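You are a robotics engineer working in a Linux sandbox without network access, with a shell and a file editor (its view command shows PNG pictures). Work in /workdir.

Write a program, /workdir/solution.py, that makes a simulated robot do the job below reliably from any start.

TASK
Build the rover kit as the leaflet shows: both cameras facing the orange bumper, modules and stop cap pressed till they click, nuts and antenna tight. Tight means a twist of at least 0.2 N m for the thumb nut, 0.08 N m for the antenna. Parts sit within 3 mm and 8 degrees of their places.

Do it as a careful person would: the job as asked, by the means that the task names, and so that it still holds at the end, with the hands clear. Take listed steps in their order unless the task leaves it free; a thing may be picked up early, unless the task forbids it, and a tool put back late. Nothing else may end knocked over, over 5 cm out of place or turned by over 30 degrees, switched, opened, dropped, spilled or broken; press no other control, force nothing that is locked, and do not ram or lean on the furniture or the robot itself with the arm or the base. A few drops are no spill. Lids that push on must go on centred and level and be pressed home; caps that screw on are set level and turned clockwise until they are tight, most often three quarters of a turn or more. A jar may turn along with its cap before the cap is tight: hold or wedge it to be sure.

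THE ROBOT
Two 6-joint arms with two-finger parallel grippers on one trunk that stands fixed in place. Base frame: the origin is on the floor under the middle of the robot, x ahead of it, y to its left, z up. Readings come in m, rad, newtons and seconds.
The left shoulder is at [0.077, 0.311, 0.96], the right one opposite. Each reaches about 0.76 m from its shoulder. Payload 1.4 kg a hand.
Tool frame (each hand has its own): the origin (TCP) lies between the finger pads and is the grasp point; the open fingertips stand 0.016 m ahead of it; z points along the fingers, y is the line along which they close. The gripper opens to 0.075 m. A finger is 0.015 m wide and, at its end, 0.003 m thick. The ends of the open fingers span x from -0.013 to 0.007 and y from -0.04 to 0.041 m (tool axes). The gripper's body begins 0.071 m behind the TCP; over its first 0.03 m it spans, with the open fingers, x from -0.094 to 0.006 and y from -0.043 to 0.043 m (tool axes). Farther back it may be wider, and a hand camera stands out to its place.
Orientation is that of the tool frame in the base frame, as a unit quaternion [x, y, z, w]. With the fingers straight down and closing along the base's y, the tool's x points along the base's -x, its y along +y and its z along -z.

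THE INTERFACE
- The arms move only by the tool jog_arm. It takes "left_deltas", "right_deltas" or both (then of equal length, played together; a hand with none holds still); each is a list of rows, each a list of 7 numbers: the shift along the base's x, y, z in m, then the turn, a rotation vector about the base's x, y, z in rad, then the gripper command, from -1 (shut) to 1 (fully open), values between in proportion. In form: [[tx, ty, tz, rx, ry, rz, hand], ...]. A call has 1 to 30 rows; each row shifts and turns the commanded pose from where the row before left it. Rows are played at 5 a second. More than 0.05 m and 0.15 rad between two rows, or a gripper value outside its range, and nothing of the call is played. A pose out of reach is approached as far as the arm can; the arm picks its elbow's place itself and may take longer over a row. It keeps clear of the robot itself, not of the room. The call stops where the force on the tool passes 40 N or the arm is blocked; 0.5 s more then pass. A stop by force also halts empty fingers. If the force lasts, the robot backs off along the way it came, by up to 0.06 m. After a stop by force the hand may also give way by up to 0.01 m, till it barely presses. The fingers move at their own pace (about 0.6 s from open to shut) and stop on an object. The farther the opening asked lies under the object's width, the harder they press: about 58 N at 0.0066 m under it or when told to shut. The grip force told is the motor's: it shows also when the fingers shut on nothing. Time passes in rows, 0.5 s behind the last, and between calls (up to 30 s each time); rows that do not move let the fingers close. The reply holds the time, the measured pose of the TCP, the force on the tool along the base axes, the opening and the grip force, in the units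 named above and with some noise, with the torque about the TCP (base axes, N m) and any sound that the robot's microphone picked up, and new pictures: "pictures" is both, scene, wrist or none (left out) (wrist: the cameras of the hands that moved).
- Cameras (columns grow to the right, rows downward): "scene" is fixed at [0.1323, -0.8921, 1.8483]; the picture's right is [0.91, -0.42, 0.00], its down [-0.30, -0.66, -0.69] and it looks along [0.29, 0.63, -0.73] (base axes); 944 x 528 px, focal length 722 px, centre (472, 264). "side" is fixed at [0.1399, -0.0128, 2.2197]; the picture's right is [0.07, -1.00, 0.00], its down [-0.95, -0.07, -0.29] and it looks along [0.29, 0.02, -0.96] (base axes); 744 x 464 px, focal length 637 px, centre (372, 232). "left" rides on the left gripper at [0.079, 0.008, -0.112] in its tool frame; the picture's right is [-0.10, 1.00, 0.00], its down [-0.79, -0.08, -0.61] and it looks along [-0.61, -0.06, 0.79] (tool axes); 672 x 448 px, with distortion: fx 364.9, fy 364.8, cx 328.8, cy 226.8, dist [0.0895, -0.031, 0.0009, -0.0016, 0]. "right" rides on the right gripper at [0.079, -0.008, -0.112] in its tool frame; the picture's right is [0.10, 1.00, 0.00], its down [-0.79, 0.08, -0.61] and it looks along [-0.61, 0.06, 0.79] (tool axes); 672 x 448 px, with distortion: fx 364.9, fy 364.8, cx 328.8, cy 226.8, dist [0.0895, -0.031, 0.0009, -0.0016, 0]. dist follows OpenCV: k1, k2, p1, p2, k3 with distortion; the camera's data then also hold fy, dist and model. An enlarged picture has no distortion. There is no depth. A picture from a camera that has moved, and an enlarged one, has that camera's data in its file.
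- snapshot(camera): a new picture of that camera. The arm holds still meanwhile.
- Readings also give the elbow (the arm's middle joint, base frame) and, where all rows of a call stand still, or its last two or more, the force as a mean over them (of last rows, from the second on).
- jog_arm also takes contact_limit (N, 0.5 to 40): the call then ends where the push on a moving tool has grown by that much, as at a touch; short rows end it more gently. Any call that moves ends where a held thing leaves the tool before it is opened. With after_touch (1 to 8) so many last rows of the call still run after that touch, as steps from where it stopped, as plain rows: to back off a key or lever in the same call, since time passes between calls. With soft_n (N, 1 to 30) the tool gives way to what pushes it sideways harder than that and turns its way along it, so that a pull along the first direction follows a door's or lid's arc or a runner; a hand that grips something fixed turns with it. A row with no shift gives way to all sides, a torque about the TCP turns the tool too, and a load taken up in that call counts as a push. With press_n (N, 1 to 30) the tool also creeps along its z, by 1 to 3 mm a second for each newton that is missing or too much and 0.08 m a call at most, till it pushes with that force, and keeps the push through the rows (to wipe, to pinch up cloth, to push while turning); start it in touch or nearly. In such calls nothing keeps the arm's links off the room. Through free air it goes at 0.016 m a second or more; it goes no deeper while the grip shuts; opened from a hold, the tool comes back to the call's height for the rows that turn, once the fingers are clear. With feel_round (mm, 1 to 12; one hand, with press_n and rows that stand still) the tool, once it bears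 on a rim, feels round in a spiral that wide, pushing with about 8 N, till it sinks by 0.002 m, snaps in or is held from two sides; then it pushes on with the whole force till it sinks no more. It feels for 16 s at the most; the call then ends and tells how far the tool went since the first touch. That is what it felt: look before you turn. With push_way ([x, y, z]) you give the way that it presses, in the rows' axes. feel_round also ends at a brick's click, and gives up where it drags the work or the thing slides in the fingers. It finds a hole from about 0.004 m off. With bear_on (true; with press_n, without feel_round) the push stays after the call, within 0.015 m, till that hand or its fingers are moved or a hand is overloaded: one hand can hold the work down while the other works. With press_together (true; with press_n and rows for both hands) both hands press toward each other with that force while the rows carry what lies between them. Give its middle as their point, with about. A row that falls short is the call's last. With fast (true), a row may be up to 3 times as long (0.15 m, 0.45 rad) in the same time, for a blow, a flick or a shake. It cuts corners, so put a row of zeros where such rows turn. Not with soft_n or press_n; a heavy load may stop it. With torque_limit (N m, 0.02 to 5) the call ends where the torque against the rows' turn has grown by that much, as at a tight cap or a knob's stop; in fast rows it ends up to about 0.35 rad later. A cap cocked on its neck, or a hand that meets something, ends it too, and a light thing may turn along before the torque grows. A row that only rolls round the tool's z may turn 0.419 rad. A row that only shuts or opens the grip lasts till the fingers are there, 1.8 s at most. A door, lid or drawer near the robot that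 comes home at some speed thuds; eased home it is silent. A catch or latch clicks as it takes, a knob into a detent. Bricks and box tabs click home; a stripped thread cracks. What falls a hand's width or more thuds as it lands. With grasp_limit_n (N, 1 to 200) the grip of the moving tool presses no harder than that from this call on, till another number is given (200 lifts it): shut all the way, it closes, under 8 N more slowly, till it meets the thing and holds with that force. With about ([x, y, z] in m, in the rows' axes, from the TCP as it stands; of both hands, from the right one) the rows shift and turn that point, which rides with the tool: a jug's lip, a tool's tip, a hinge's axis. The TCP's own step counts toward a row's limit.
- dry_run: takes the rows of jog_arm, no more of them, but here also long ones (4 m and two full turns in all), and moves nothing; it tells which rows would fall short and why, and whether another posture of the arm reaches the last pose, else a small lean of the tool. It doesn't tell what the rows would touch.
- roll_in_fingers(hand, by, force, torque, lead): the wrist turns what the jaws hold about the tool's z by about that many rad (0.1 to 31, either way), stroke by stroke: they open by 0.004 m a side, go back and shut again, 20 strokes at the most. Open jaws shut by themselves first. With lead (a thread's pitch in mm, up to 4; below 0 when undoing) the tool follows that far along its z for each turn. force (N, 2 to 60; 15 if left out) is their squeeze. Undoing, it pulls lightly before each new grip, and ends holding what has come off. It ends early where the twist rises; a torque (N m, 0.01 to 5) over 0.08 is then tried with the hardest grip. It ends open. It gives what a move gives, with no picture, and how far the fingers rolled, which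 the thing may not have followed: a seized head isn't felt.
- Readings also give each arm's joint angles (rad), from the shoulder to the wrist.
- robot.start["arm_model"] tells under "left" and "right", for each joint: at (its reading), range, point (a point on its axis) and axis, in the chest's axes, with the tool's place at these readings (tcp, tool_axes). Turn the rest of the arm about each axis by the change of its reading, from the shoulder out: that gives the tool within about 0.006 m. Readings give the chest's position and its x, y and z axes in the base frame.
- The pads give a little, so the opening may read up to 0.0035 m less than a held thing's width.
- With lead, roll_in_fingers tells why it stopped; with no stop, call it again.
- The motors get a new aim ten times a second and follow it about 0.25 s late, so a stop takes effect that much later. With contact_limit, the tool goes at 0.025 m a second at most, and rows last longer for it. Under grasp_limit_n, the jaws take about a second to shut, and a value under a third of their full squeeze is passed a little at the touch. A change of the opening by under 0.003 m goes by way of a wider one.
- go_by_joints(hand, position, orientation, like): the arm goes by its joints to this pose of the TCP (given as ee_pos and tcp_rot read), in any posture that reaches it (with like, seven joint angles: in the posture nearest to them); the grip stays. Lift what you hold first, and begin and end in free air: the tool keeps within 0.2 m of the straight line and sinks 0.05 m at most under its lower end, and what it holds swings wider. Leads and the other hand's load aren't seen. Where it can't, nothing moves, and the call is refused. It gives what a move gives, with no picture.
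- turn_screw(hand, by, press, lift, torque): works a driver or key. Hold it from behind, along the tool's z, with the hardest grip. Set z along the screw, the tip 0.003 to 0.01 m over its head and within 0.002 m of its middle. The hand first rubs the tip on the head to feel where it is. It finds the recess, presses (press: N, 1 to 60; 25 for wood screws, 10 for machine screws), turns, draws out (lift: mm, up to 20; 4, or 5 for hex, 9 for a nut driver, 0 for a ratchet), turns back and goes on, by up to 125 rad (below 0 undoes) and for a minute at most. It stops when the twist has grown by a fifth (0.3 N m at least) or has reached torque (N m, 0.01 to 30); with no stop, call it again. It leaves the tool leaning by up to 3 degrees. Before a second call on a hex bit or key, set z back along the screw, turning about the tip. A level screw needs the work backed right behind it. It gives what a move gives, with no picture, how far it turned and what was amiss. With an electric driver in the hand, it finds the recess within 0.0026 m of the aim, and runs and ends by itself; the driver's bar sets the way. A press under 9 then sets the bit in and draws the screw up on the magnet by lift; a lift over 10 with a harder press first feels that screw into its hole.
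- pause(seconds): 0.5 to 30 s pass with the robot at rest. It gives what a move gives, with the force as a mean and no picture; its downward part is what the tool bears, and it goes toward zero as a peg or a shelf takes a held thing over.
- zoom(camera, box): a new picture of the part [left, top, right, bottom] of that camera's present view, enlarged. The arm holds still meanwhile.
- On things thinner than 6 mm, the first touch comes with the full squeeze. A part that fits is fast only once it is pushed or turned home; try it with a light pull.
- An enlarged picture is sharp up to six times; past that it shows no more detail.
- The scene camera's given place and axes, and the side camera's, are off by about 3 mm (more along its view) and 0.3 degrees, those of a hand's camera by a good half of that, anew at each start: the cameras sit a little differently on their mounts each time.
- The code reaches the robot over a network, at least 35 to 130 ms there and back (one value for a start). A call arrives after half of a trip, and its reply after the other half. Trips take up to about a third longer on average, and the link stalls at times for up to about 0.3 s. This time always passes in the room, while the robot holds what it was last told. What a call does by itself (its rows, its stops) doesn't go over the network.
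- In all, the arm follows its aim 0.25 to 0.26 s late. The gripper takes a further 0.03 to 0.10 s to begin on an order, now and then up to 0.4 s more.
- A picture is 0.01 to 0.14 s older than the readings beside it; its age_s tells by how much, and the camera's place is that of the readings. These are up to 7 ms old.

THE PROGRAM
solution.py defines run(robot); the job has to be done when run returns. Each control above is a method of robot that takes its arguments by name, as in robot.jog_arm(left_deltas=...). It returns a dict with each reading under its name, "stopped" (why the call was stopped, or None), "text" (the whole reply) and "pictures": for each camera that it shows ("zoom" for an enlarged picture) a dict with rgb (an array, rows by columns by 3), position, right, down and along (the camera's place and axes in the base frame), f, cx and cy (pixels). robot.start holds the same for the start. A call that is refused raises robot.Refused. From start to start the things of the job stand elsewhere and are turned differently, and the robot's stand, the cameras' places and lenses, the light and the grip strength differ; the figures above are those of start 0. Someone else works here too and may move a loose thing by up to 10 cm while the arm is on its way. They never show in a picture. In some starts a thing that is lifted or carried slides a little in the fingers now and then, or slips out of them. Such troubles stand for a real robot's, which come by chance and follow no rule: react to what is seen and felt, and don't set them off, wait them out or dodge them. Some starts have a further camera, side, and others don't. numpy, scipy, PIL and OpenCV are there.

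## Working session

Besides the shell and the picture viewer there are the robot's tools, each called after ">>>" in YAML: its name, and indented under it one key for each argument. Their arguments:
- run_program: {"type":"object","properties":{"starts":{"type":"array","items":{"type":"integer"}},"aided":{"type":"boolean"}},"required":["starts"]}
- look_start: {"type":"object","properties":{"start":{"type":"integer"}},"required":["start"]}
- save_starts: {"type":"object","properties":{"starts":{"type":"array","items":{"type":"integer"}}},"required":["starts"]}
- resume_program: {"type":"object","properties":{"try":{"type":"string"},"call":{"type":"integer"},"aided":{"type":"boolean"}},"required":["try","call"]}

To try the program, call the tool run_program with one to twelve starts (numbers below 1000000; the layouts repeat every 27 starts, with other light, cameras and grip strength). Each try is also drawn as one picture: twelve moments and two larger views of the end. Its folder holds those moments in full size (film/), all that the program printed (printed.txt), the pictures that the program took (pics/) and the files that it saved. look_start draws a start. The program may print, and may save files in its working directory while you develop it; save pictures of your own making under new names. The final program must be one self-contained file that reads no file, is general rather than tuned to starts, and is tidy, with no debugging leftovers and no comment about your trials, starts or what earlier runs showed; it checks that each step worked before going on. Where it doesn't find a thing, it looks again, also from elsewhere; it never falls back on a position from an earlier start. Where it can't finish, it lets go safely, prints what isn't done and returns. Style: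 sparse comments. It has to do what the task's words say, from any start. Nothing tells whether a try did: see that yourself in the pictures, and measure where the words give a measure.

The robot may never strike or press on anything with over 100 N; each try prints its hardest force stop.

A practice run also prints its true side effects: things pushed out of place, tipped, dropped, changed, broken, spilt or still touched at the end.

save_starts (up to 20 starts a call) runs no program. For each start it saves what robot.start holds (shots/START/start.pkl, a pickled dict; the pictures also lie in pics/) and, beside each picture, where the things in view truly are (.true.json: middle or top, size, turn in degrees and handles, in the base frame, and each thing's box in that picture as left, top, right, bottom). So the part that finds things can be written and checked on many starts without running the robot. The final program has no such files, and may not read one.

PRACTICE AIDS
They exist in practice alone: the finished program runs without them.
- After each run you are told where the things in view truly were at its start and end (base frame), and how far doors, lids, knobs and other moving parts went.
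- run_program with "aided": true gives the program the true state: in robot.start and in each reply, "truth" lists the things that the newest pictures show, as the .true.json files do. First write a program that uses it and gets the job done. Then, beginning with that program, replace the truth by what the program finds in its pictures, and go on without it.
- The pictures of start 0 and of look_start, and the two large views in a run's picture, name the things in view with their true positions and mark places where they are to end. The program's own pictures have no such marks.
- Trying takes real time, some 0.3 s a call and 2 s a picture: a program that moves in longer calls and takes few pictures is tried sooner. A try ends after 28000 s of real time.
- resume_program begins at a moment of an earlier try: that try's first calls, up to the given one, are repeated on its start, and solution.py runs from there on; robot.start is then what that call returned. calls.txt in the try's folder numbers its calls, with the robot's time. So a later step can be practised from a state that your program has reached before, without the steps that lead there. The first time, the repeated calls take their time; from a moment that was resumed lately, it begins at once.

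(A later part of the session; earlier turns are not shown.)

```bash
cd /workdir; cat src/e_rig.py src/f_grips.py
```

```text
# ---------------------------------------------------------------- looking and moving

class Failed(Exception):
    pass


class Lost(Failed):
    """The part is not where it was thought to be."""


TABLE = Body('bench', Model().box(700, 0, 630, 2400, 680, 740, None, ''))
SURROUNDINGS = Body('surroundings', Model().box(620, -740, 470, 600, 740, 785, None, '').box(960, 0, 260, 2400, 740, 1050, None, '')
                    .box(620, 800, 470, 480, 740, 800, None, ''))


class Rig:
    def __init__(self, robot):
        self.robot, self.belief, self.parts = robot, Belief(), []
        start = robot.start
        self.hands = [Hand(side, start, self.belief) for side in ('left', 'right')]
        self.left, self.right = self.hands
        self.cameras = {h.side: Camera(h.side, start['pictures'][h.side], h.camera) for h in self.hands}
        for name in ('scene', 'side'):
            if name in start['pictures']:
                frame = Frame(camera_pose(start['pictures'][name]))
                self.belief.loosen(frame, spread(3, 5, 0.3, 0.3))
                self.cameras[name] = Camera(name, start['pictures'][name], frame)
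        self.clicked = False

    def other(self, hand):
        return self.right if hand is self.left else self.left

    def named(self, name, index=0):
        return [b for b in self.parts if b.name == name][index]

    def holder(self, part):
        return next((h for h in self.hands if h.held is part), None)

    def scene(self):
        return self.parts + [b for h in self.hands for b in [h.tool] + h.shape()[1:4]]

    def obstacles(self, hand, ignore=()):
        return [b for b in self.parts + [TABLE, SURROUNDINGS] if b is not hand.held and b not in ignore]

    def picture(self, name, point, size):
        camera = self.cameras[name]
        pic = self.listen(self.robot.zoom(camera=name, box=camera.box(point, size)))['pictures']['zoom']
        for hand in self.hands:
            if hand.side == name:
                hand.moved(inverse(inv(hand.origin) @ camera_pose(pic) @ inv(hand.mount))[0])
        if camera.gain is None:
            camera.gain = View(pic, camera.frame).balance()
        return View(pic, camera.frame, 1.0 if camera.gain is None else camera.gain)

    def listen(self, reply):
        for line in reply['text'].splitlines():
            for sound in re.findall('snap|click|pop', line) if line.startswith('heard') else []:
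                self.clicked = sound != 'pop'
        return reply

    def call(self, name, **arguments):
        self.reply = self.listen(getattr(self.robot, name)(**arguments))
        for hand in self.hands:
            hand.note(self.reply)
        return self.reply

    def play(self, orders, **options):
        """Sends orders ({hand: list}); gives False if the robot stopped on the way."""
        rows = {hand: hand.rows(o) for hand, o in orders.items()}
        n = max(map(len, rows.values()))
        for r in rows.values():
            r += [[0.0] * 6 + r[-1][6:]] * (n - len(r))
        done = all(not self.call('jog_arm', **{f'{h.side}_deltas': r[i:i + 30] for h, r in rows.items()}, **options)['stopped']
                   for i in range(0, n, 30))
        if not done:
            for hand in rows:
                hand.stopped()
            if any(hand.held for hand in rows):
                self.call('pause', seconds=0.6)
        for hand in self.hands:
            if hand.held and hand.grip == 0 and hand.width < min(0.4 * hand.span, 0.004):
                part, hand.held = hand.held, None
                self.belief.attach(part, None)
                raise Lost(f'the {part.name} slipped out')
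        return done

    def follow(self, hand, path, push=None, **options):
        done = self.play({hand: hand.orders(path, push)}, **options)
        if done and push is None:
            hand.learn()
        return done

    def move(self, hand, goal, step=0.02):
        return self.follow(hand, steps(hand.T, goal, step))

    def settle(self, hand, goal, within=0.6 * MM, tries=4):
        for _ in range(tries):
            d = gap(hand.T, goal)
            if np.linalg.norm(d[:3] * (1, 1, 0.5)) < within and np.linalg.norm(d[3:]) < 12 * within:
                break
            self.move(hand, goal)

    def grip(self, hand, width, force=200):
        hand.grip = width
        return self.play({hand: [hand.order]}, grasp_limit_n=force)

    def room(self, hand, T, width=None, ignore=(), most=0.02):
        shape = hand.shape(T, width)
        return clearance(shape[:1] + shape[2:], self.obstacles(hand, ignore), most)

    def apart(self, hand, T):
        return clearance(hand.shape(T), self.other(hand).shape(), 0.05)

    def route(self, hand, goal, width, margin):
        """Waypoints from where the hand stands to a pose, clear of everything; None if there is no way."""
        start, others = hand.T, self.other(hand).shape()
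        ends = [(T[:3, 3], self.room(hand, T, width), self.apart(hand, T)) for T in (start, goal)]

        def free(T):
            slack = [0.2 * max(0, np.linalg.norm(T[:3, 3] - end[0]) - 0.02) for end in ends]
            room, apart = (min(k * margin, *(end[k] + s for end, s in zip(ends, slack))) - MM for k in (1, 2))
            return (hand.joints(T)[1] > 0.03 and self.room(hand, T, width, most=room) >= room
                    and clearance(hand.shape(T), others, apart) >= apart)

        def clear(A, B):
            path = steps(A, B, 0.012, 0.08)
            return all(free(T) for k in (0, 4, 2, 6, 1, 5, 3, 7) for T in path[::-1][k::8])

        nodes = []
        for T in (start, goal):
            back = -turn(heading_of(T) * UP)[:, 0]
            nodes += [shifted(T, up * UP + away * back) for up in (0, 0.025, 0.05, 0.09, 0.14, 0.2) for away in (0, 0.04, 0.09, 0.16) if up or away]
        for heading in np.radians([-30, -5, 20]) * hand.sign:
            for far, high in ((0.33, 0.0), (0.45, 0.05), (0.5, 0.12)):
                nodes.append(pose(apply(hand.origin, (far * np.cos(heading), far * np.sin(heading), high)), aim(heading, 2 * far - 0.1)))
        nodes = [start, goal] + [T for T in nodes if hand.joints(T)[1] > 0.1]
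        places, ways = np.array([T[:3, 3] for T in nodes]), np.array([T[:3, :3].ravel() for T in nodes])
        cost = cdist(places, places) + 0.05 * cdist(ways, ways) + 0.03
        good = {0, 1}
        for _ in range(400):
            before = dijkstra(cost, indices=1, return_predecessors=True)[1]
            if before[0] < 0:
                return None
            chain = [0]
            while chain[-1] != 1:
                chain.append(before[chain[-1]])
            for item in chain + list(zip(chain, chain[1:])):
                if item not in good:
                    if not (clear(nodes[item[0]], nodes[item[1]]) if isinstance(item, tuple) else free(nodes[item])):
                        cost[item] = cost.T[item] = np.inf
                        break
                    good.add(item)
            else:
                return [nodes[i] for i in chain]

    def travel(self, hand, goal, width=None):
        width = hand.width if width is None else width
        for margin in (0.018, 0.010, 0.005):
            route = self.route(hand, goal, max(width, hand.width), margin)
            if route:
                break
        else:
            raise Failed('no clear way for the arm')
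        if hand.held is None:
            hand.grip = width
        path = []
        for A, B in zip(route, route[1:]):
            n = len(steps(A, B, 1.8 * margin, 0.1)) + 1
            s = (np.arange(n) + 1) / n
            path += [between(A, B, k) for k in 0.55 * s + 0.45 * (1 - np.cos(np.pi * s)) / 2]
        if not self.follow(hand, path):
            raise Failed('the arm was stopped')

    def viewpoint(self, hand, point, distance, heading, elevation):
        """The tool pose at which the hand's camera sees a point, just clear of the fingertips."""
        R = aim(heading, np.pi / 2 - elevation - 24 * DEG)
        sight = turn((0, 0, heading)) @ (np.cos(elevation), 0, -np.sin(elevation))
        return pose(point - distance * sight - R @ hand.mount[:3, 3], R)

    def bearing(self, hand, point):
        return np.arctan2(point[1] - hand.origin[1, 3], point[0] - hand.origin[0, 3])


# ---------------------------------------------------------------- grips and seats

TIP = np.array([7, 0, 16]) * MM
TILTS = np.radians([44, 48, 40, 52, 36, 55, 32, 58, 28, 62, 24, 66])

# where the fingertips go on each part (x, y, z in mm), its width there, and the tool's heading on it
GRIPS = {
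    'battery': [((0, 0, 13), 70, 90)],
    'driver': [((0, 0, 3), 50, 90)],
    'short spacer': [((0, 0, 18), 18, 90)],
    'long spacer': [((0, 0, 26), 18, 90)],
    'plywood deck': [((x, 4, 8), 3, 90) for x in (-40.5, 40.5)],
    'stereo camera': [((x, 0, 6), 24, h) for x in (0, -15, 15) for h in (0, 180)],
    'computer': [((x, 0, 14.5), 50, h) for x in (0, -15, 15) for h in (0, 180)],
    'top deck': [((0, -40, 7), 28, h) for h in (90, 70, 110, 50, 130)],
    'nut': [((0, 0, 3.5), 26, 90)],
    'lidar': [((0, 0, z), 54, 90) for z in (5, 11)],
    'stop cap': [((0, 0, 8), 30, 90)],
    'mast': [((0, 0, 48), 14, h) for h in (90, 0, 180)] + [((0, 0, 85), w, h) for w, h in ((40, 90), (22, 0), (22, 180))],
    'antenna': [((0, 0, 12), 16, 90)],
}

# the part that carries it, its places there (mm), and how far above them it begins to go on
SEATS = {
    'driver': ('base', [(0, 30, 50)], 6.5),
    'battery': ('base', [(0, -35, 50)], 8.5),
    'short spacer': ('base', [(x, y, 50) for x, y in POSTS], 110),
    'plywood deck': ('base', [(0, 0, 86)], 74),
    'stereo camera': ('plywood deck', [(0, -63.8, 5)], 7),
    'computer': ('plywood deck', [(0, 20, 5)], 12),
    'long spacer': ('base', [(x, y, 91) for x, y in POSTS], 69),
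    'top deck': ('base', [(0, 0, 141)], 19),
    'nut': ('base', [(x, y, 145.5) for x, y in POSTS], 14.5),
    'stop cap': ('top deck', [(0, 26, 5)], 7.3),
    'lidar': ('top deck', [(0, -40, 5)], 11),
    'antenna': ('top deck', [(46, 40, 5)], 11),
    'mast': ('top deck', [(-46, 40, 5)], 17.7),
}
CLICKS = ('driver', 'stereo camera', 'lidar', 'stop cap', 'mast')
# the squeeze (N) with which it is run down, and the twist (N m) that makes it tight
THREADS = {'nut': (20, 0.35), 'antenna': (18, 0.14)}


def hold_for(point, heading, tilt):
    """A part's pose in the tool's frame, with the fingertips just past a point of it."""
    R = aim(heading, tilt)
    return inv(pose((np.array(point) + 3 * np.array([np.cos(heading), np.sin(heading), 0])) * MM - R @ TIP, R))


def heading_of(T):
    return np.arctan2(-T[0, 1], T[1, 1])


def opening(width):
    return min(OPEN, width + (14 if width > 5 * MM else 10) * MM)


class Planner(Rig):
    def ease(self, hand, T, width, part, enough=0.0):
        """Up to 1: how much room the joints, the fingertips and the rest of the arm have there."""
        ease = min(1.0, hand.joints(T)[1] / 0.35)
        others = self.obstacles(hand, [part])
        for tips, room in ((False, 9 * MM), (True, 2.4 * MM)):
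            if ease > enough:
                ease = min(ease, clearance([Body('gripper', gripper_model(round(width, 3), tips), T)], others, room) / room)
        return ease

    def stance(self, hand, part, hold, T, rise, width, enough=0.0):
        """The easiest tool pose at which the held part stands at T, and can rise from there."""
        poses = [T @ inv(hold)]
        if part.name in ROUND:
            swing = self.bearing(hand, T[:3, 3]) - heading_of(poses[0])
            poses = [swung(poses[0], T[:3, 3], (swing + a * DEG) * UP) for a in (0, 12, -12, 24, -24, 36, -36, 50, -50, 65, -65)]
        best = enough, None
        for G in poses:
            ease = 1.0
            for z in (rise, 0, rise / 2):
                ease = min(ease, self.ease(hand, shifted(G, z * UP), width, part, best[0])) if ease > best[0] else ease
            if ease > best[0] + 0.02 * (best[1] is not None):
                best = ease, G
            if best[0] > 0.97:
                break
        return best

    def plan(self, part, goal, rise, hands=None):
        """The best way to carry a part there: ease, hand, the tool's pose at the part, and the width gripped."""
        best = 0.1, None, None, None
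        for tilt in TILTS:
            awkward = 0.6 * abs(tilt - TILTS[0])
            for hand in hands or self.hands:
                for point, width, heading in GRIPS[part.name]:
                    hold, wide, enough = hold_for(point, heading * DEG, tilt), opening(width * MM), best[0] + awkward + 0.02
                    if enough > 1 or clearance([Body('gripper', gripper_model(round(wide, 3)), inv(hold))], [Body('', part.model)]) < MM:
                        continue
                    there, G = self.stance(hand, part, hold, goal, rise, min(wide, (width + 3) * MM), enough)
                    if G is not None:
                        here, G = self.stance(hand, part, hold, part.T, 0.025, wide, enough)
                    if G is not None:
                        best = min(here, there) - awkward, hand, G, width * MM
        return best

    def ease_from(self, part, T, goal, rise):
        home = part.local
        part.put(T)
        ease = self.plan(part, goal, rise)[0]
        part.local = home
        return ease

    def touch(self, hand, paths, part, width, others=()):
        """The easiest way to set the fingertips on a point that rides on a part through these poses."""
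        best = 0.0, None
        for point, poses in paths:
            for tilt in np.radians([44, 52, 36, 58, 28, 64]):
                for swing in np.radians([0, -15, 15, -30, 30]):
                    R = aim(self.bearing(hand, point) + swing, tilt)
                    path = [T @ inv(poses[0]) @ pose(point - R @ TIP, R) for T in poses]
                    ease = min(1.0, clearance(hand.shape(path[0], 0.03), others, 0.03) / 0.03)
                    for T in path[::-max(1, len(path) // 3)] + path[:1]:
                        for z in (0.004, 0.03):
                            ease = min(ease, self.ease(hand, shifted(T, z * UP), width, part, best[0])) if ease > best[0] else ease
                    if ease > best[0] + 0.03:
                        best = ease, path
        return best

    def arc(self, hand, part, T):
        """Tool poses of the widest clockwise stroke round an upright part at T."""
        point, width = GRIPS[part.name][0][:2]
        best = []
        for least in (0.55, 0.3):
            for tilt in np.radians([44, 50, 56, 62]):
                run = []
                for heading in self.bearing(hand, T[:3, 3]) + np.radians(np.arange(80, -81, -4)):
                    G = pose(T[:3, 3]) @ inv(hold_for(point, heading, tilt))
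                    run = run + [G] if self.ease(hand, G, opening(width * MM), part, least) > least else []
                    best = max(best, run, key=len)
            if len(best) > 12:
                break
        return best[::2]

    def vantage(self, hand, part, poses):
        """A pose from which this hand sees a part well while the other takes it through these tool poses."""
        worker = self.other(hand)
        busy = [b for T in poses for b in worker.shape(T)]
        T = poses[-1] @ inv(worker.T) @ part.T if worker.held is part else part.T
        marks = apply(T, part.model.points[::max(1, len(part.model.points) // 60)])
        point = apply(T, (0, 0, 0.005))
        screens = [b for b in self.parts if b is not part] + worker.shape(poses[-1])[:4]
        across = unit(point - (poses[-1] @ worker.mount)[:3, 3])
        options = [hand.T] + [self.viewpoint(hand, point, distance, self.bearing(hand, point) - hand.sign * swing * DEG, rise * DEG)
                              for distance in (0.3, 0.38, 0.46) for swing in (-15, 0, 15, 30, 45, 60) for rise in (14, 25, 38)]
        scored = []
        for V in options:
            eye = V @ hand.mount
            sight = apply(inv(eye), point)
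            if hand.joints(V)[1] > 0.15 and np.abs(sight[:2]).max() < 0.35 * sight[2]:
                depth = cast(screens + hand.shape(V)[:1], eye[:3, 3], unit(marks - eye[:3, 3]))[0]
                seen = np.mean(depth > np.linalg.norm(marks - eye[:3, 3], axis=1) - MM)
                angle = np.linalg.norm(np.cross(across, unit(point - eye[:3, 3])))
                scored.append((seen * angle / sight[2] ** 0.3 * (1.15 if V is options[0] else 1), V))
        for _, V in sorted(scored, key=lambda s: -s[0]):
            if self.room(hand, V) > 0.018 and clearance(hand.shape(V), busy, 0.05) > 0.04:
                return V
        return self.rest(hand)

    def rest(self, hand):
        return pose(hand.origin[:3, 3] + (0.3, 0.06 * hand.sign, 0.0), aim(0.2 * hand.sign, 30 * DEG))
```

```bash
cd /workdir; cat src/g_find.py src/i_job.py dev/tail.py
```

```text
# ---------------------------------------------------------------- finding and following the parts

RACK = (('short spacer', -160), ('short spacer', -115), ('short spacer', -70), ('long spacer', -25), ('long spacer', 20),
        ('long spacer', 65), ('antenna', 110), ('mast', 161.5))
LOOSE = ('base', 'plywood deck', 'top deck', 'rack', 'computer', 'battery', 'driver', 'stereo camera', 'lidar', 'stop cap',
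         'nut', 'nut', 'nut')
SEEN = 0.6
UNKNOWN = Body('unknown', Model().box(620, 0, 440, 1100, 740, 905, None, ''))


class Finder(Planner):
    def track(self, cameras, part, point, size, sigma, axes=None):
        """Looks at a part that may have shifted by sigma, or by more; gives the share of its outline found."""
        views = [self.picture(name, point, size) for name in cameras]
        start, best = self.belief.save(), (-1, None)
        for wider in (1, 3, 8):
            self.belief.restore(start)
            self.belief.loosen(part, wider * sigma, axes=axes)
            share = support(fit(self.belief, views, self.parts, self.scene()), part)[0]
            if share > best[0] + 0.06:
                best = share, self.belief.save()
            if best[0] > 0.68:
                break
        self.belief.restore(best[1] if best[0] > 0.45 else start)
        return best[0]

    def size_of(self, part):
        return float(np.clip(2 * part.model.radius + 0.03, 0.09, 0.3))

    def sight(self, hands, part, side, up=0, lean=0):
        """Measures where a part lies."""
        sigma = spread(side, up, lean, 0 if part.name in ROUND else side)
        return self.track([h.side for h in hands], part, apply(part.T, part.model.middle), self.size_of(part), sigma)

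    def watch(self, hands, part, slide=0.5):
        """Measures how a held part lies in the fingers."""
        sigma = slide * np.array([MM, 0.3 * MM, MM, 0.5 * DEG, 2 * DEG, 0.5 * DEG])
        point = apply(part.T, part.model.middle * (1, 1, 0.5))
        return self.track([h.side for h in hands], part, point, self.size_of(part), sigma, self.holder(part).T)

    def stand_aside(self, ignore=()):
        for hand in self.hands:
            T = pose(hand.origin[:3, 3] + (0.13, 0.2 * hand.sign, 0.02), aim(hand.sign, 5 * DEG))
            if np.linalg.norm(gap(hand.T, T)[:3]) > 0.02:
                self.travel(hand, T)

    def overlook(self, hand, point, swing, distance=0.34):
        for elevation in np.radians([55, 45, 35]):
            for far in (distance, distance + 0.08):
                V = self.viewpoint(hand, point, far, self.bearing(hand, point) - hand.sign * swing * DEG, elevation)
                if hand.joints(V)[1] > 0.15 and self.room(hand, V) > 0.018:
                    self.make_way(hand, V)
                    self.travel(hand, V)
                    return True
        return False

    def make_way(self, hand, *poses):
        if min(self.apart(hand, T) for T in poses) < 0.04:
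            self.travel(self.other(hand), self.rest(self.other(hand)))

    def confirm(self, part, camera, views, near, reach):
        """Tries the places in the views that look like the part; keeps the one where its outline fits best."""
        group = [b for b in self.parts if part in b.chain()]
        others = [b for b in self.parts if b not in group and b.name != 'bars']
        start, best = self.belief.save(), (0, None)
        for score, T in candidates(views, part.name, 8):
            point = apply(T, part.model.middle)
            if near is not None and np.linalg.norm((point - near)[:2]) > reach:
                continue
            if any(b.model.distance(apply(inv(b.T), point[None]), 0.01) < 0.003 for b in others):
                continue
            close = [self.picture(camera, point, 2 * part.model.radius + 0.05)]
            turns = [0] if part.name in ROUND else [0, 22, -22, 45, -45, 90, -90, 180] if LOOKS[part.name][5] is None else [0, 180]
            for a in turns if part.name in ('stereo camera', 'base', 'plywood deck', 'top deck') else [0]:
                self.belief.restore(start)
                part.parent, part.local = None, T @ flat(0, 0, 0, a * DEG)
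                self.belief.loosen(part, spread(6, 0.1, 0.05, 0 if part.name in ROUND else 2 if part.name == 'rack' else 8), keep=0)
                edges = fit(self.belief, close, group, self.scene())
                share, count = support(edges)
                marks = np.concatenate([e.support() for e in edges]).mean() if edges else 0
                if count > 25 and min(share, marks + 0.1) > best[0] + 0.02:
                    best = min(share, marks + 0.1), self.belief.save()
                if best[0] > 0.72:
                    break
            self.belief.restore(start)
            if best[0] > 0.68:
                break
        if best[0] > SEEN:
            self.belief.restore(best[1])
        return best[0] > SEEN

    def tiles(self):
        return [self.picture('scene', np.array([0.6, y, BENCH]), 0.6) for y in (-0.33, 0.36, 0.02)]

    def find(self, part, near=None, reach=0.16):
        """Looks for a part, first with the scene camera, then from the hands."""
        if near is not None and self.confirm(part, 'scene', [self.picture('scene', near, 0.45)], near, reach):
            return
        spots = [near] * 3 if near is not None else []
        spots += [np.array([0.58, y, BENCH]) for y in (-0.3, 0.35, -0.1, 0.15)]
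        for i, spot in enumerate(spots):
            hand = self.left if spot[1] > 0 else self.right
            if self.overlook(hand, spot, (0, 35, -25)[i % 3]):
                views = [self.picture(hand.side, spot, 1.0)]
                if self.confirm(part, hand.side, views, near if spot is near else None, reach):
                    return
        self.stand_aside()
        if not self.confirm(part, 'scene', self.tiles(), None, 0):
            raise Failed(f'the {part.name} is not to be seen')

    def add(self, name, local=None, parent=None):
        part = Body(name, self.models[name], local, parent)
        self.parts.append(part)
        self.belief.loosen(part, spread(0.7, 0.1, 0.1, 0 if name in ROUND else 1))
        return part

    def calibrate(self, hand):
        """Fits what the hand's camera sees to the known parts, which tells how the arm's readings are off."""
        base = apply(self.named('base').T, 0.05 * UP)
        good = 0
        for point, swing in [(np.array([0.56, 0.28 * hand.sign, BENCH]), 0), (base, 40), (base, 10), (base, 25)]:
            if good < 2 and self.overlook(hand, point, swing):
                views, start = [self.picture(hand.side, point, 1.0)], self.belief.save()
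                for tries in (1200, 6000):
                    if support(fit(self.belief, views, self.parts, self.scene(), tries))[0] > SEEN:
                        good += 1
                        break
                    self.belief.restore(start)
        if not good:
            raise Failed('the parts are not to be made out from the hand')

    def survey(self):
        self.models, self.parts = kit_models(), [UNKNOWN]
        self.stand_aside()
        self.parts, views, missing = [], self.tiles(), []
        for name in LOOSE:
            part = self.add(name, flat(2, 0, 0))
            for small, x in RACK if name == 'rack' else []:
                self.add(small, flat(x * MM, 0, 8 * MM), part)
            if not self.confirm(part, 'scene', views, None, 0):
                missing.append(part)
        self.parts += [UNKNOWN] * any(b.name in ('base', 'rack') for b in missing)
        for hand in self.hands:
            self.calibrate(hand)
        for part in missing:
            self.find(part)
        self.parts = [b for b in self.parts if b is not UNKNOWN]
        for name in ('plywood deck', 'top deck'):
            self.add('bars', shifted(self.named(name).T, -0.016 * UP))


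# ---------------------------------------------------------------- the job

class Builder(Worker):
    def post_grips(self, hand, base, post, poses, low):
        """Ways to hold a post while the base goes through these poses: (ease, tool poses), best first."""
        found, home = [], base.local
        for z in (low, low + 15, low + 30):
            points = [apply(T, np.array([*post, z]) * MM) for T in poses]
            for tilt in np.radians([52, 58, 64]):
                for swing in np.radians([-10, 5, 20, 35]) * -hand.sign:
                    path = [pose(p, aim(self.bearing(hand, p) + swing, tilt)) for p in points]
                    ease = 1.0
                    for k in (0, -1, len(poses) // 2):
                        base.local = poses[k]
                        ease = min(ease, self.ease(hand, path[k], 0.024, None, 0.2)) if ease > 0.2 else ease
                    found.append((ease - (z - low) / 300, path))
        base.local = home
        return sorted(found, key=lambda f: -f[0])[:8]

    def shift_base(self, goal, low):
        """Slides and turns the base on the bench, with a hand on each side post."""
        base = self.named('base')
        poses = [base.T] + steps(base.T, goal, 0.005, 0.05)
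        pairs = [(min(a, b, min(clearance(self.left.shape(A[k], 0.024), self.right.shape(B[k], 0.024), 0.03) for k in (0, -1)) / 0.03), A, B)
                 for a, A in self.post_grips(self.left, base, POSTS[0], poses, low)[:4]
                 for b, B in self.post_grips(self.right, base, POSTS[1], poses, low)[:4]]
        ease, *paths = max(pairs, key=lambda p: p[0])
        if ease < 0.2:
            raise Failed('the base is out of reach')
        paths = dict(zip(self.hands, paths))
        holds = {hand: inv(base.T) @ path[0] for hand, path in paths.items()}

        def behind(T):
            return shifted(T, -0.03 * T[:3, 2])

        for hand in self.hands:
            if hand is self.left:
                self.make_way(hand, paths[hand][0])
            self.travel(hand, behind(base.T @ holds[hand]), 0.024)
            self.track([hand.side], base, apply(base.T, (0, 0, 0.08)), 0.3, spread(0.5, 0, 0, 0.3))
            self.move(hand, base.T @ holds[hand], 0.008)
        for hand in self.hands:
            hand.grip = 0
        self.play({hand: [hand.order] for hand in self.hands}, grasp_limit_n=20)
        marks = [apply(inv(base.T), hand.T[:3, 3]) for hand in self.hands]
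        pushes = {hand: np.array([np.r_[3 * unit(B[:3, 3] - A[:3, 3]), 0, 0, 0] for A, B in zip(path, path[1:])]) for hand, path in paths.items()}
        self.play({hand: hand.orders(path[1:], pushes[hand] * np.minimum(1, np.arange(1, len(path))[:, None] / 3)) for hand, path in paths.items()})
        for _ in range(4):
            if max(np.linalg.norm(gap(hand.T, path[-1])[:2]) for hand, path in paths.items()) < 0.004:
                break
            self.play({hand: [displaced(hand.order, s * gap(hand.T, path[-1])) for s in (0.45, 0.9)] for hand, path in paths.items()})
        self.play({hand: hand.orders([hand.T] * 3) for hand in self.hands})
        was, now = marks[1] - marks[0], self.right.T[:3, 3] - self.left.T[:3, 3]
        T = flat(0, 0, BENCH, np.arctan2(now[1], now[0]) - np.arctan2(was[1], was[0]))
        base.local = shifted(T, ((self.left.T[:3, 3] + self.right.T[:3, 3]) / 2 - apply(T, np.mean(marks, 0))) * (1, 1, 0))
        for hand in self.hands:
            hand.grip = 0.024
        self.play({hand: [hand.order] for hand in self.hands}, grasp_limit_n=200)
        self.play({hand: hand.orders(steps(hand.T, behind(hand.T), 0.008)) for hand in self.hands})
        self.track(('left', 'right'), base, apply(base.T, (0, 0, 0.08)), 0.3, spread(2, 0, 0, 1.5))

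    def place_base(self, yaw, low):
        """Brings the base as near to the robot as the rack allows, turned so that the next parts can be reached."""
        base = self.named('base')
        others = [b for b in self.parts if base not in b.chain()]
        for _ in range(3):
            goals = [flat(x, y, BENCH, yaw * DEG) for x in np.arange(0.56, 0.7, 0.003) for y in (0.04, 0.03, 0.05)]
            goal = next((T for T in goals if clearance([Body('', base.model, T)], others, 0.012) > 0.011), flat(*base.T[:3, 3], yaw * DEG))
            d = gap(base.T, goal)
            if np.linalg.norm(d[:2]) < 0.008 and abs(d[5]) < 5 * DEG:
                break
            self.shift_base(goal, low)

    def install(self, name, index=0):
        """Sets the next part of this kind on its seat and makes it fast."""
        seat, entry = self.seat(name, index)
        base = self.named('base')
        part = next(b for b in self.parts if b.name == name and base not in b.chain())
        for attempt in range(5):
            try:
                d = self.off(part, seat)
                if self.holder(part) or np.linalg.norm(d[:2]) > 0.003 or d[2] > entry - 0.002:
                    self.mount(part, seat, entry)
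                self.fasten(part, seat)
                d = self.off(part, seat)
                if np.linalg.norm(d[:3]) < 0.003 and lean_of(part.T) < 5 * DEG:
                    return
            except Lost as trouble:
                print(trouble)
                self.find(part, apply(part.T, part.model.middle) * (1, 1, 0) + BENCH * UP)
            except Failed as trouble:
                print(trouble)
        raise Failed(f'the {name} could not be fitted')

    def steps(self):
        def fit_on(name, index=0):
            return name, lambda: self.install(name, index)

        yield 'look round', self.survey
        yield 'base', lambda: self.place_base(-102, 75)
        yield from (fit_on('driver'), fit_on('battery'))
        yield from (fit_on('short spacer', i) for i in (2, 1, 0))
        yield from (fit_on('plywood deck'), fit_on('stereo camera'))
        yield 'turn of the base', lambda: self.place_base(-52, 110)
        yield fit_on('computer')
        yield from (fit_on('long spacer', i) for i in (2, 1, 0))
        yield fit_on('top deck')
        yield from (fit_on('nut', i) for i in (2, 1, 0))
        yield from (fit_on(name) for name in ('stop cap', 'lidar', 'antenna', 'mast'))

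    def finish(self):
        for hand in self.hands:
            self.travel(hand, self.rest(hand))

# ======== development helpers
import sys, traceback, pickle, time, base64, zlib
np.set_printoptions(precision=1,suppress=True,linewidth=200)
DBG=dict(calls=0,n=0,log=[],t=0,quiet=False)
def draw(view,edges,gamma=0.7):
    im=(255*(view.rgb/255.)**gamma).astype(np.uint8)
    for e in edges:
        if e.view is not view or not len(e): continue
        for uv,w in zip(e.place(),e.support()):
            cv2.circle(im,tuple(int(x) for x in uv*16),12,(0,255,255) if w>0.4 else (255,0,255),-1,cv2.LINE_AA,4)
    return im
def mm(d): return ' '.join('%.1f'%x for x in np.r_[d[:3]/MM,d[3:]/DEG])
def say(*a): print('%d/%.0f'%(DBG['calls'],DBG['t']),*a)
_fit=fit
def fit(belief,views,bodies,scene,*a,**k):
    edges=_fit(belief,views,bodies,scene,*a,**k); DBG['edges']=edges; DBG.setdefault('fits',[]).append(([draw(v,edges) for v in views],views,edges,[support(edges,b) for b in bodies],list(bodies)))
    return edges
def save_fit(part=None,share=None):
    fits=DBG.pop('fits',[])
    if not fits: return ''
    ims,views,edges,sup,bodies=fits[-1] if part is None else min(fits,key=lambda f:abs(f[3][f[4].index(part)][0]-share))
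    for im,v in zip(ims,views):
        if v.frame.parent is not None: im=im[::-1,::-1]
        cv2.imwrite('v%04d.jpg'%v.number,im[...,::-1],[cv2.IMWRITE_JPEG_QUALITY,85])
    return 'v%s x%d '%([v.number for v in views],len(fits))+' '.join('%s %.2f/%d'%(b.name[:5],*s) for b,s in zip(bodies,sup) if s[1]>12 and (b is part or b.name=='base' or s[0]<0.5))
class Spy:
    def __init__(s,robot): s.robot=robot; s.start=robot.start; s.Refused=robot.Refused
    def __getattr__(s,name):
        def call(**k):
            t0=time.time(); r=getattr(s.robot,name)(**k); W=DBG.setdefault('wall',{}); W[name]=W.get(name,0)+time.time()-t0; DBG['calls']+=1; DBG['t']=r.get('time',DBG['t'])
            extra=[l for l in r.get('text','').split('\n') if l and l.split(':')[0] not in r and not l.startswith('stops so far')] if name not in('zoom','snapshot') else []
            if extra or r.get('stopped'): say('   >>',name,extra,r.get('stopped') or '')
            return r
        return call
def wrap_method(cls,name,before=None,after=None):
    f=getattr(cls,name)
    def g(self,*a,**k):
        x=before(self,*a,**k) if before else None
        r=f(self,*a,**k)
        if after: after(self,r,x,*a,**k)
        return r
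    setattr(cls,name,g)
def _number(self,r,x,*a): r.number=DBG['calls']
wrap_method(Rig,'picture',after=_number)
def _track(self,r,x,hands,part,*a,**k):
    s=DBG.get('seat'); say('  track',save_fit(part,r),'| moved',mm(gap(x,part.T)),*(('| off',mm(gap(s.T,part.T))) if s is not None and np.linalg.norm(gap(s.T,part.T)[:2])<0.03 else ()))
wrap_method(Finder,'track',lambda self,hands,part,*a,**k:(DBG.pop('fits',0),part.T)[1],_track)
def _confirm(self,r,x,part,camera,*a):
    fits=DBG.pop('fits',[]); t=[]
    for ims,views,edges,sup,bodies in fits:
        v=views[0]; sh=support(edges) if False else (sum(a*b for a,b in sup)/max(1,sum(b for a,b in sup)),sum(b for a,b in sup)); t.append((sh[0],v.number,sh[1],ims[0]))
    for n in {x[1] for x in t}: cv2.imwrite('v%04d.jpg'%n,max((x for x in t if x[1]==n),key=lambda x:x[0])[3][...,::-1],[cv2.IMWRITE_JPEG_QUALITY,85])
    say('  confirm',part.name,camera,r,'at %.0f %.0f %.0f yaw %.0f |'%(*(part.T[:3,3]*1000),yaw_of(part.T)/DEG),' '.join('v%d:%.2f/%d'%(x[1],x[0],x[2]) for x in t))
wrap_method(Finder,'confirm',lambda *a:DBG.pop('fits',0),_confirm)
def _cal(self,r,x,hand):
    for ims,views,edges,sup,bodies in DBG.pop('fits',[]):
        cv2.imwrite('v%04d.jpg'%views[0].number,ims[0][::-1,::-1,::-1]); say('  calibrate',hand.side,'v%d'%views[0].number,' '.join('%s %.2f/%d'%(b.name[:5],*s) for b,s in zip(bodies,sup) if s[1]>25))
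    say('  offsets',hand.flange.offsets/DEG)
wrap_method(Finder,'calibrate',lambda *a:DBG.pop('fits',0),_cal)
def _survey(self,r,x):
    for b in self.parts: say('PART',b.name,'%.1f %.1f %.1f %.1f'%(*(b.T[:3,3]*1000),yaw_of(b.T)/DEG))
wrap_method(Finder,'survey',after=_survey)
wrap_method(Planner,'arc',after=lambda self,r,x,hand,part,T:say('ARC',hand.side,len(r),*(('%.0f..%.0f tilt %.0f'%(heading_of(r[0])/DEG,heading_of(r[-1])/DEG,tilt_of(r[0])),) if r else ())))
for _n in ('relay','drag','tap','screw','find','set_down'): wrap_method(Worker,_n,(lambda n:lambda self,*a,**k:say('>',n.upper()))(_n))
wrap_method(Builder,'shift_base',after=lambda self,r,x,goal,low:say('base off',mm(gap(goal,self.named('base').T)),'at',mm(np.r_[goal[:3,3],0,0,0])[:-18]))
def _follow(self,r,x,hand,path,push=None,**k):
    F=None if push is None else np.broadcast_to(push,(len(path),6))[-1]
    DBG['log'].append(dict(side=hand.side,q0=x[0],order0=x[1],q=hand.q,order=hand.order,lead=hand.lead,push=F,held=hand.held and hand.held.name,n=len(path),ok=r,offset=x[2],aimed=hand.aimed))
    if not DBG['quiet']: say('   ',hand.side[0],'move n',len(path),'err',mm(gap(path[-1],hand.T)),*(() if push is None else ('push',F[:3],'F',self.reply[hand.side+'_contact_force'])),'w %.1f'%(hand.width*1000))
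wrap_method(Rig,'follow',lambda self,hand,*a,**k:(hand.q,hand.order,hand.offset),_follow)
wrap_method(Rig,'grip',after=lambda self,r,x,hand,*a,**k:say('   ',hand.side[0],'grip w %.1f'%(hand.width*1000),self.reply[hand.side+'_finger_force']))
def tilt_of(T): return np.arccos(-T[2,2])/DEG
wrap_method(Planner,'plan',lambda *a,**k:time.process_time(),lambda self,r,x,part,*a,**k:sys._getframe(2).f_code.co_name=='fetch' and say('PLAN',part.name,'%.2f'%r[0],*((r[1].side,'tilt %.0f head %.0f'%(tilt_of(r[2]),heading_of(r[2])/DEG)) if r[1] else ()),'%.1fs'%(time.process_time()-x)))
def _carry(self,hand,part,seat,*a): DBG['seat']=seat
wrap_method(Worker,'carry',_carry)
wrap_method(Rig,'route',lambda *a:time.process_time(),lambda self,r,x,hand,goal,width,margin:(r is None or time.process_time()-x>4) and say('    route',hand.side,margin,r and len(r),'%.1fs'%(time.process_time()-x)))
def known_world(rig,W,side=1.0):
    M=kit_models()
    for n,T in W:
        b=Body(n,M[n],np.array(T)); rig.parts.append(b); rig.belief.loosen(b,spread(side,0.05,0.02,0 if n in ROUND else 0.7))
        if 'deck' in n:
            b=Body('bars',M['bars'],shifted(np.array(T),-0.016*UP)); rig.parts.append(b)
def part(rig,n,i=0): return [b for b in rig.parts if b.name==n][i]
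def state(rig,h,tag=''):
    r=rig.reply; s=h.side
    say(tag,'tool',mm(np.r_[h.T[:3,3],0,0,0])[:-12],'F',r[s+'_contact_force'],'M',r[s+'_moment'],'w',r[s+'_grip_width'],r[s+'_finger_force'],'lead',mm(gap(forward(h.q)[0],h.order)),r['stopped'])
# checkpoints
import io, types
def _reg():
    return {k:v for k,v in globals().items() if isinstance(v,type) and v.__module__==__name__}
class _P(pickle.Pickler):
    def persistent_id(s,o):
        if isinstance(o,type) and o.__name__ in _reg() and _reg()[o.__name__] is o: return ('class',o.__name__)
        if isinstance(o,Model): return ('model',s.names.get(id(o)))
        if isinstance(o,Spy): return ('robot',0)
class _U(pickle.Unpickler):
    def persistent_load(s,p): return {'class':lambda n:_reg()[n],'model':lambda n:s.M.get(n) or gripper_model(0.075),'robot':lambda n:s.robot}[p[0]](p[1])
def checkpoint(rig,tag):
    f=io.BytesIO(); p=_P(f,4); p.names={id(m):n for n,m in rig.models.items()}
    keep=rig.__dict__.pop('reply',None); rig.belief.P=rig.belief.P; p.dump((rig.__dict__,DBG['calls'],tag)); rig.reply=keep
    open('ck_%04d.pkl'%DBG['calls'],'wb').write(zlib.compress(f.getvalue())); say('==== checkpoint',tag)
    pickle.dump(DBG['log'],open('log.pkl','wb'))
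def restore(cls,robot,text):
    u=_U(io.BytesIO(zlib.decompress(base64.b85decode(text)))); u.M=kit_models(); u.robot=robot
    d,DBG['calls'],tag=u.load(); rig=cls.__new__(cls); rig.__dict__.update(d); rig.reply=robot.start
    for h in rig.hands: h.tool.model=gripper_model(round(h.width,3))
    return rig,tag
def script(robot,stages,cls=None):
    cls=cls or Worker; robot=Spy(robot); names=[n for n,_ in stages]
    if 'CK' in globals(): rig,tag=restore(cls,robot,CK); stages=stages[names.index(tag):]
    else: rig=cls(robot)
    try:
        for n,f in stages:
            if DBG['calls']: checkpoint(rig,n)
            DBG['seat']=None; f(rig)
    except Failed as e: say('FAILED',e)
    except Exception: say('CRASH',traceback.format_exc())
    finally: pickle.dump(DBG['log'],open('log.pkl','wb')); say('wall',{k:round(v) for k,v in DBG.get('wall',{}).items()},'cpu %.0f'%time.process_time()); print(' '*1500)
```

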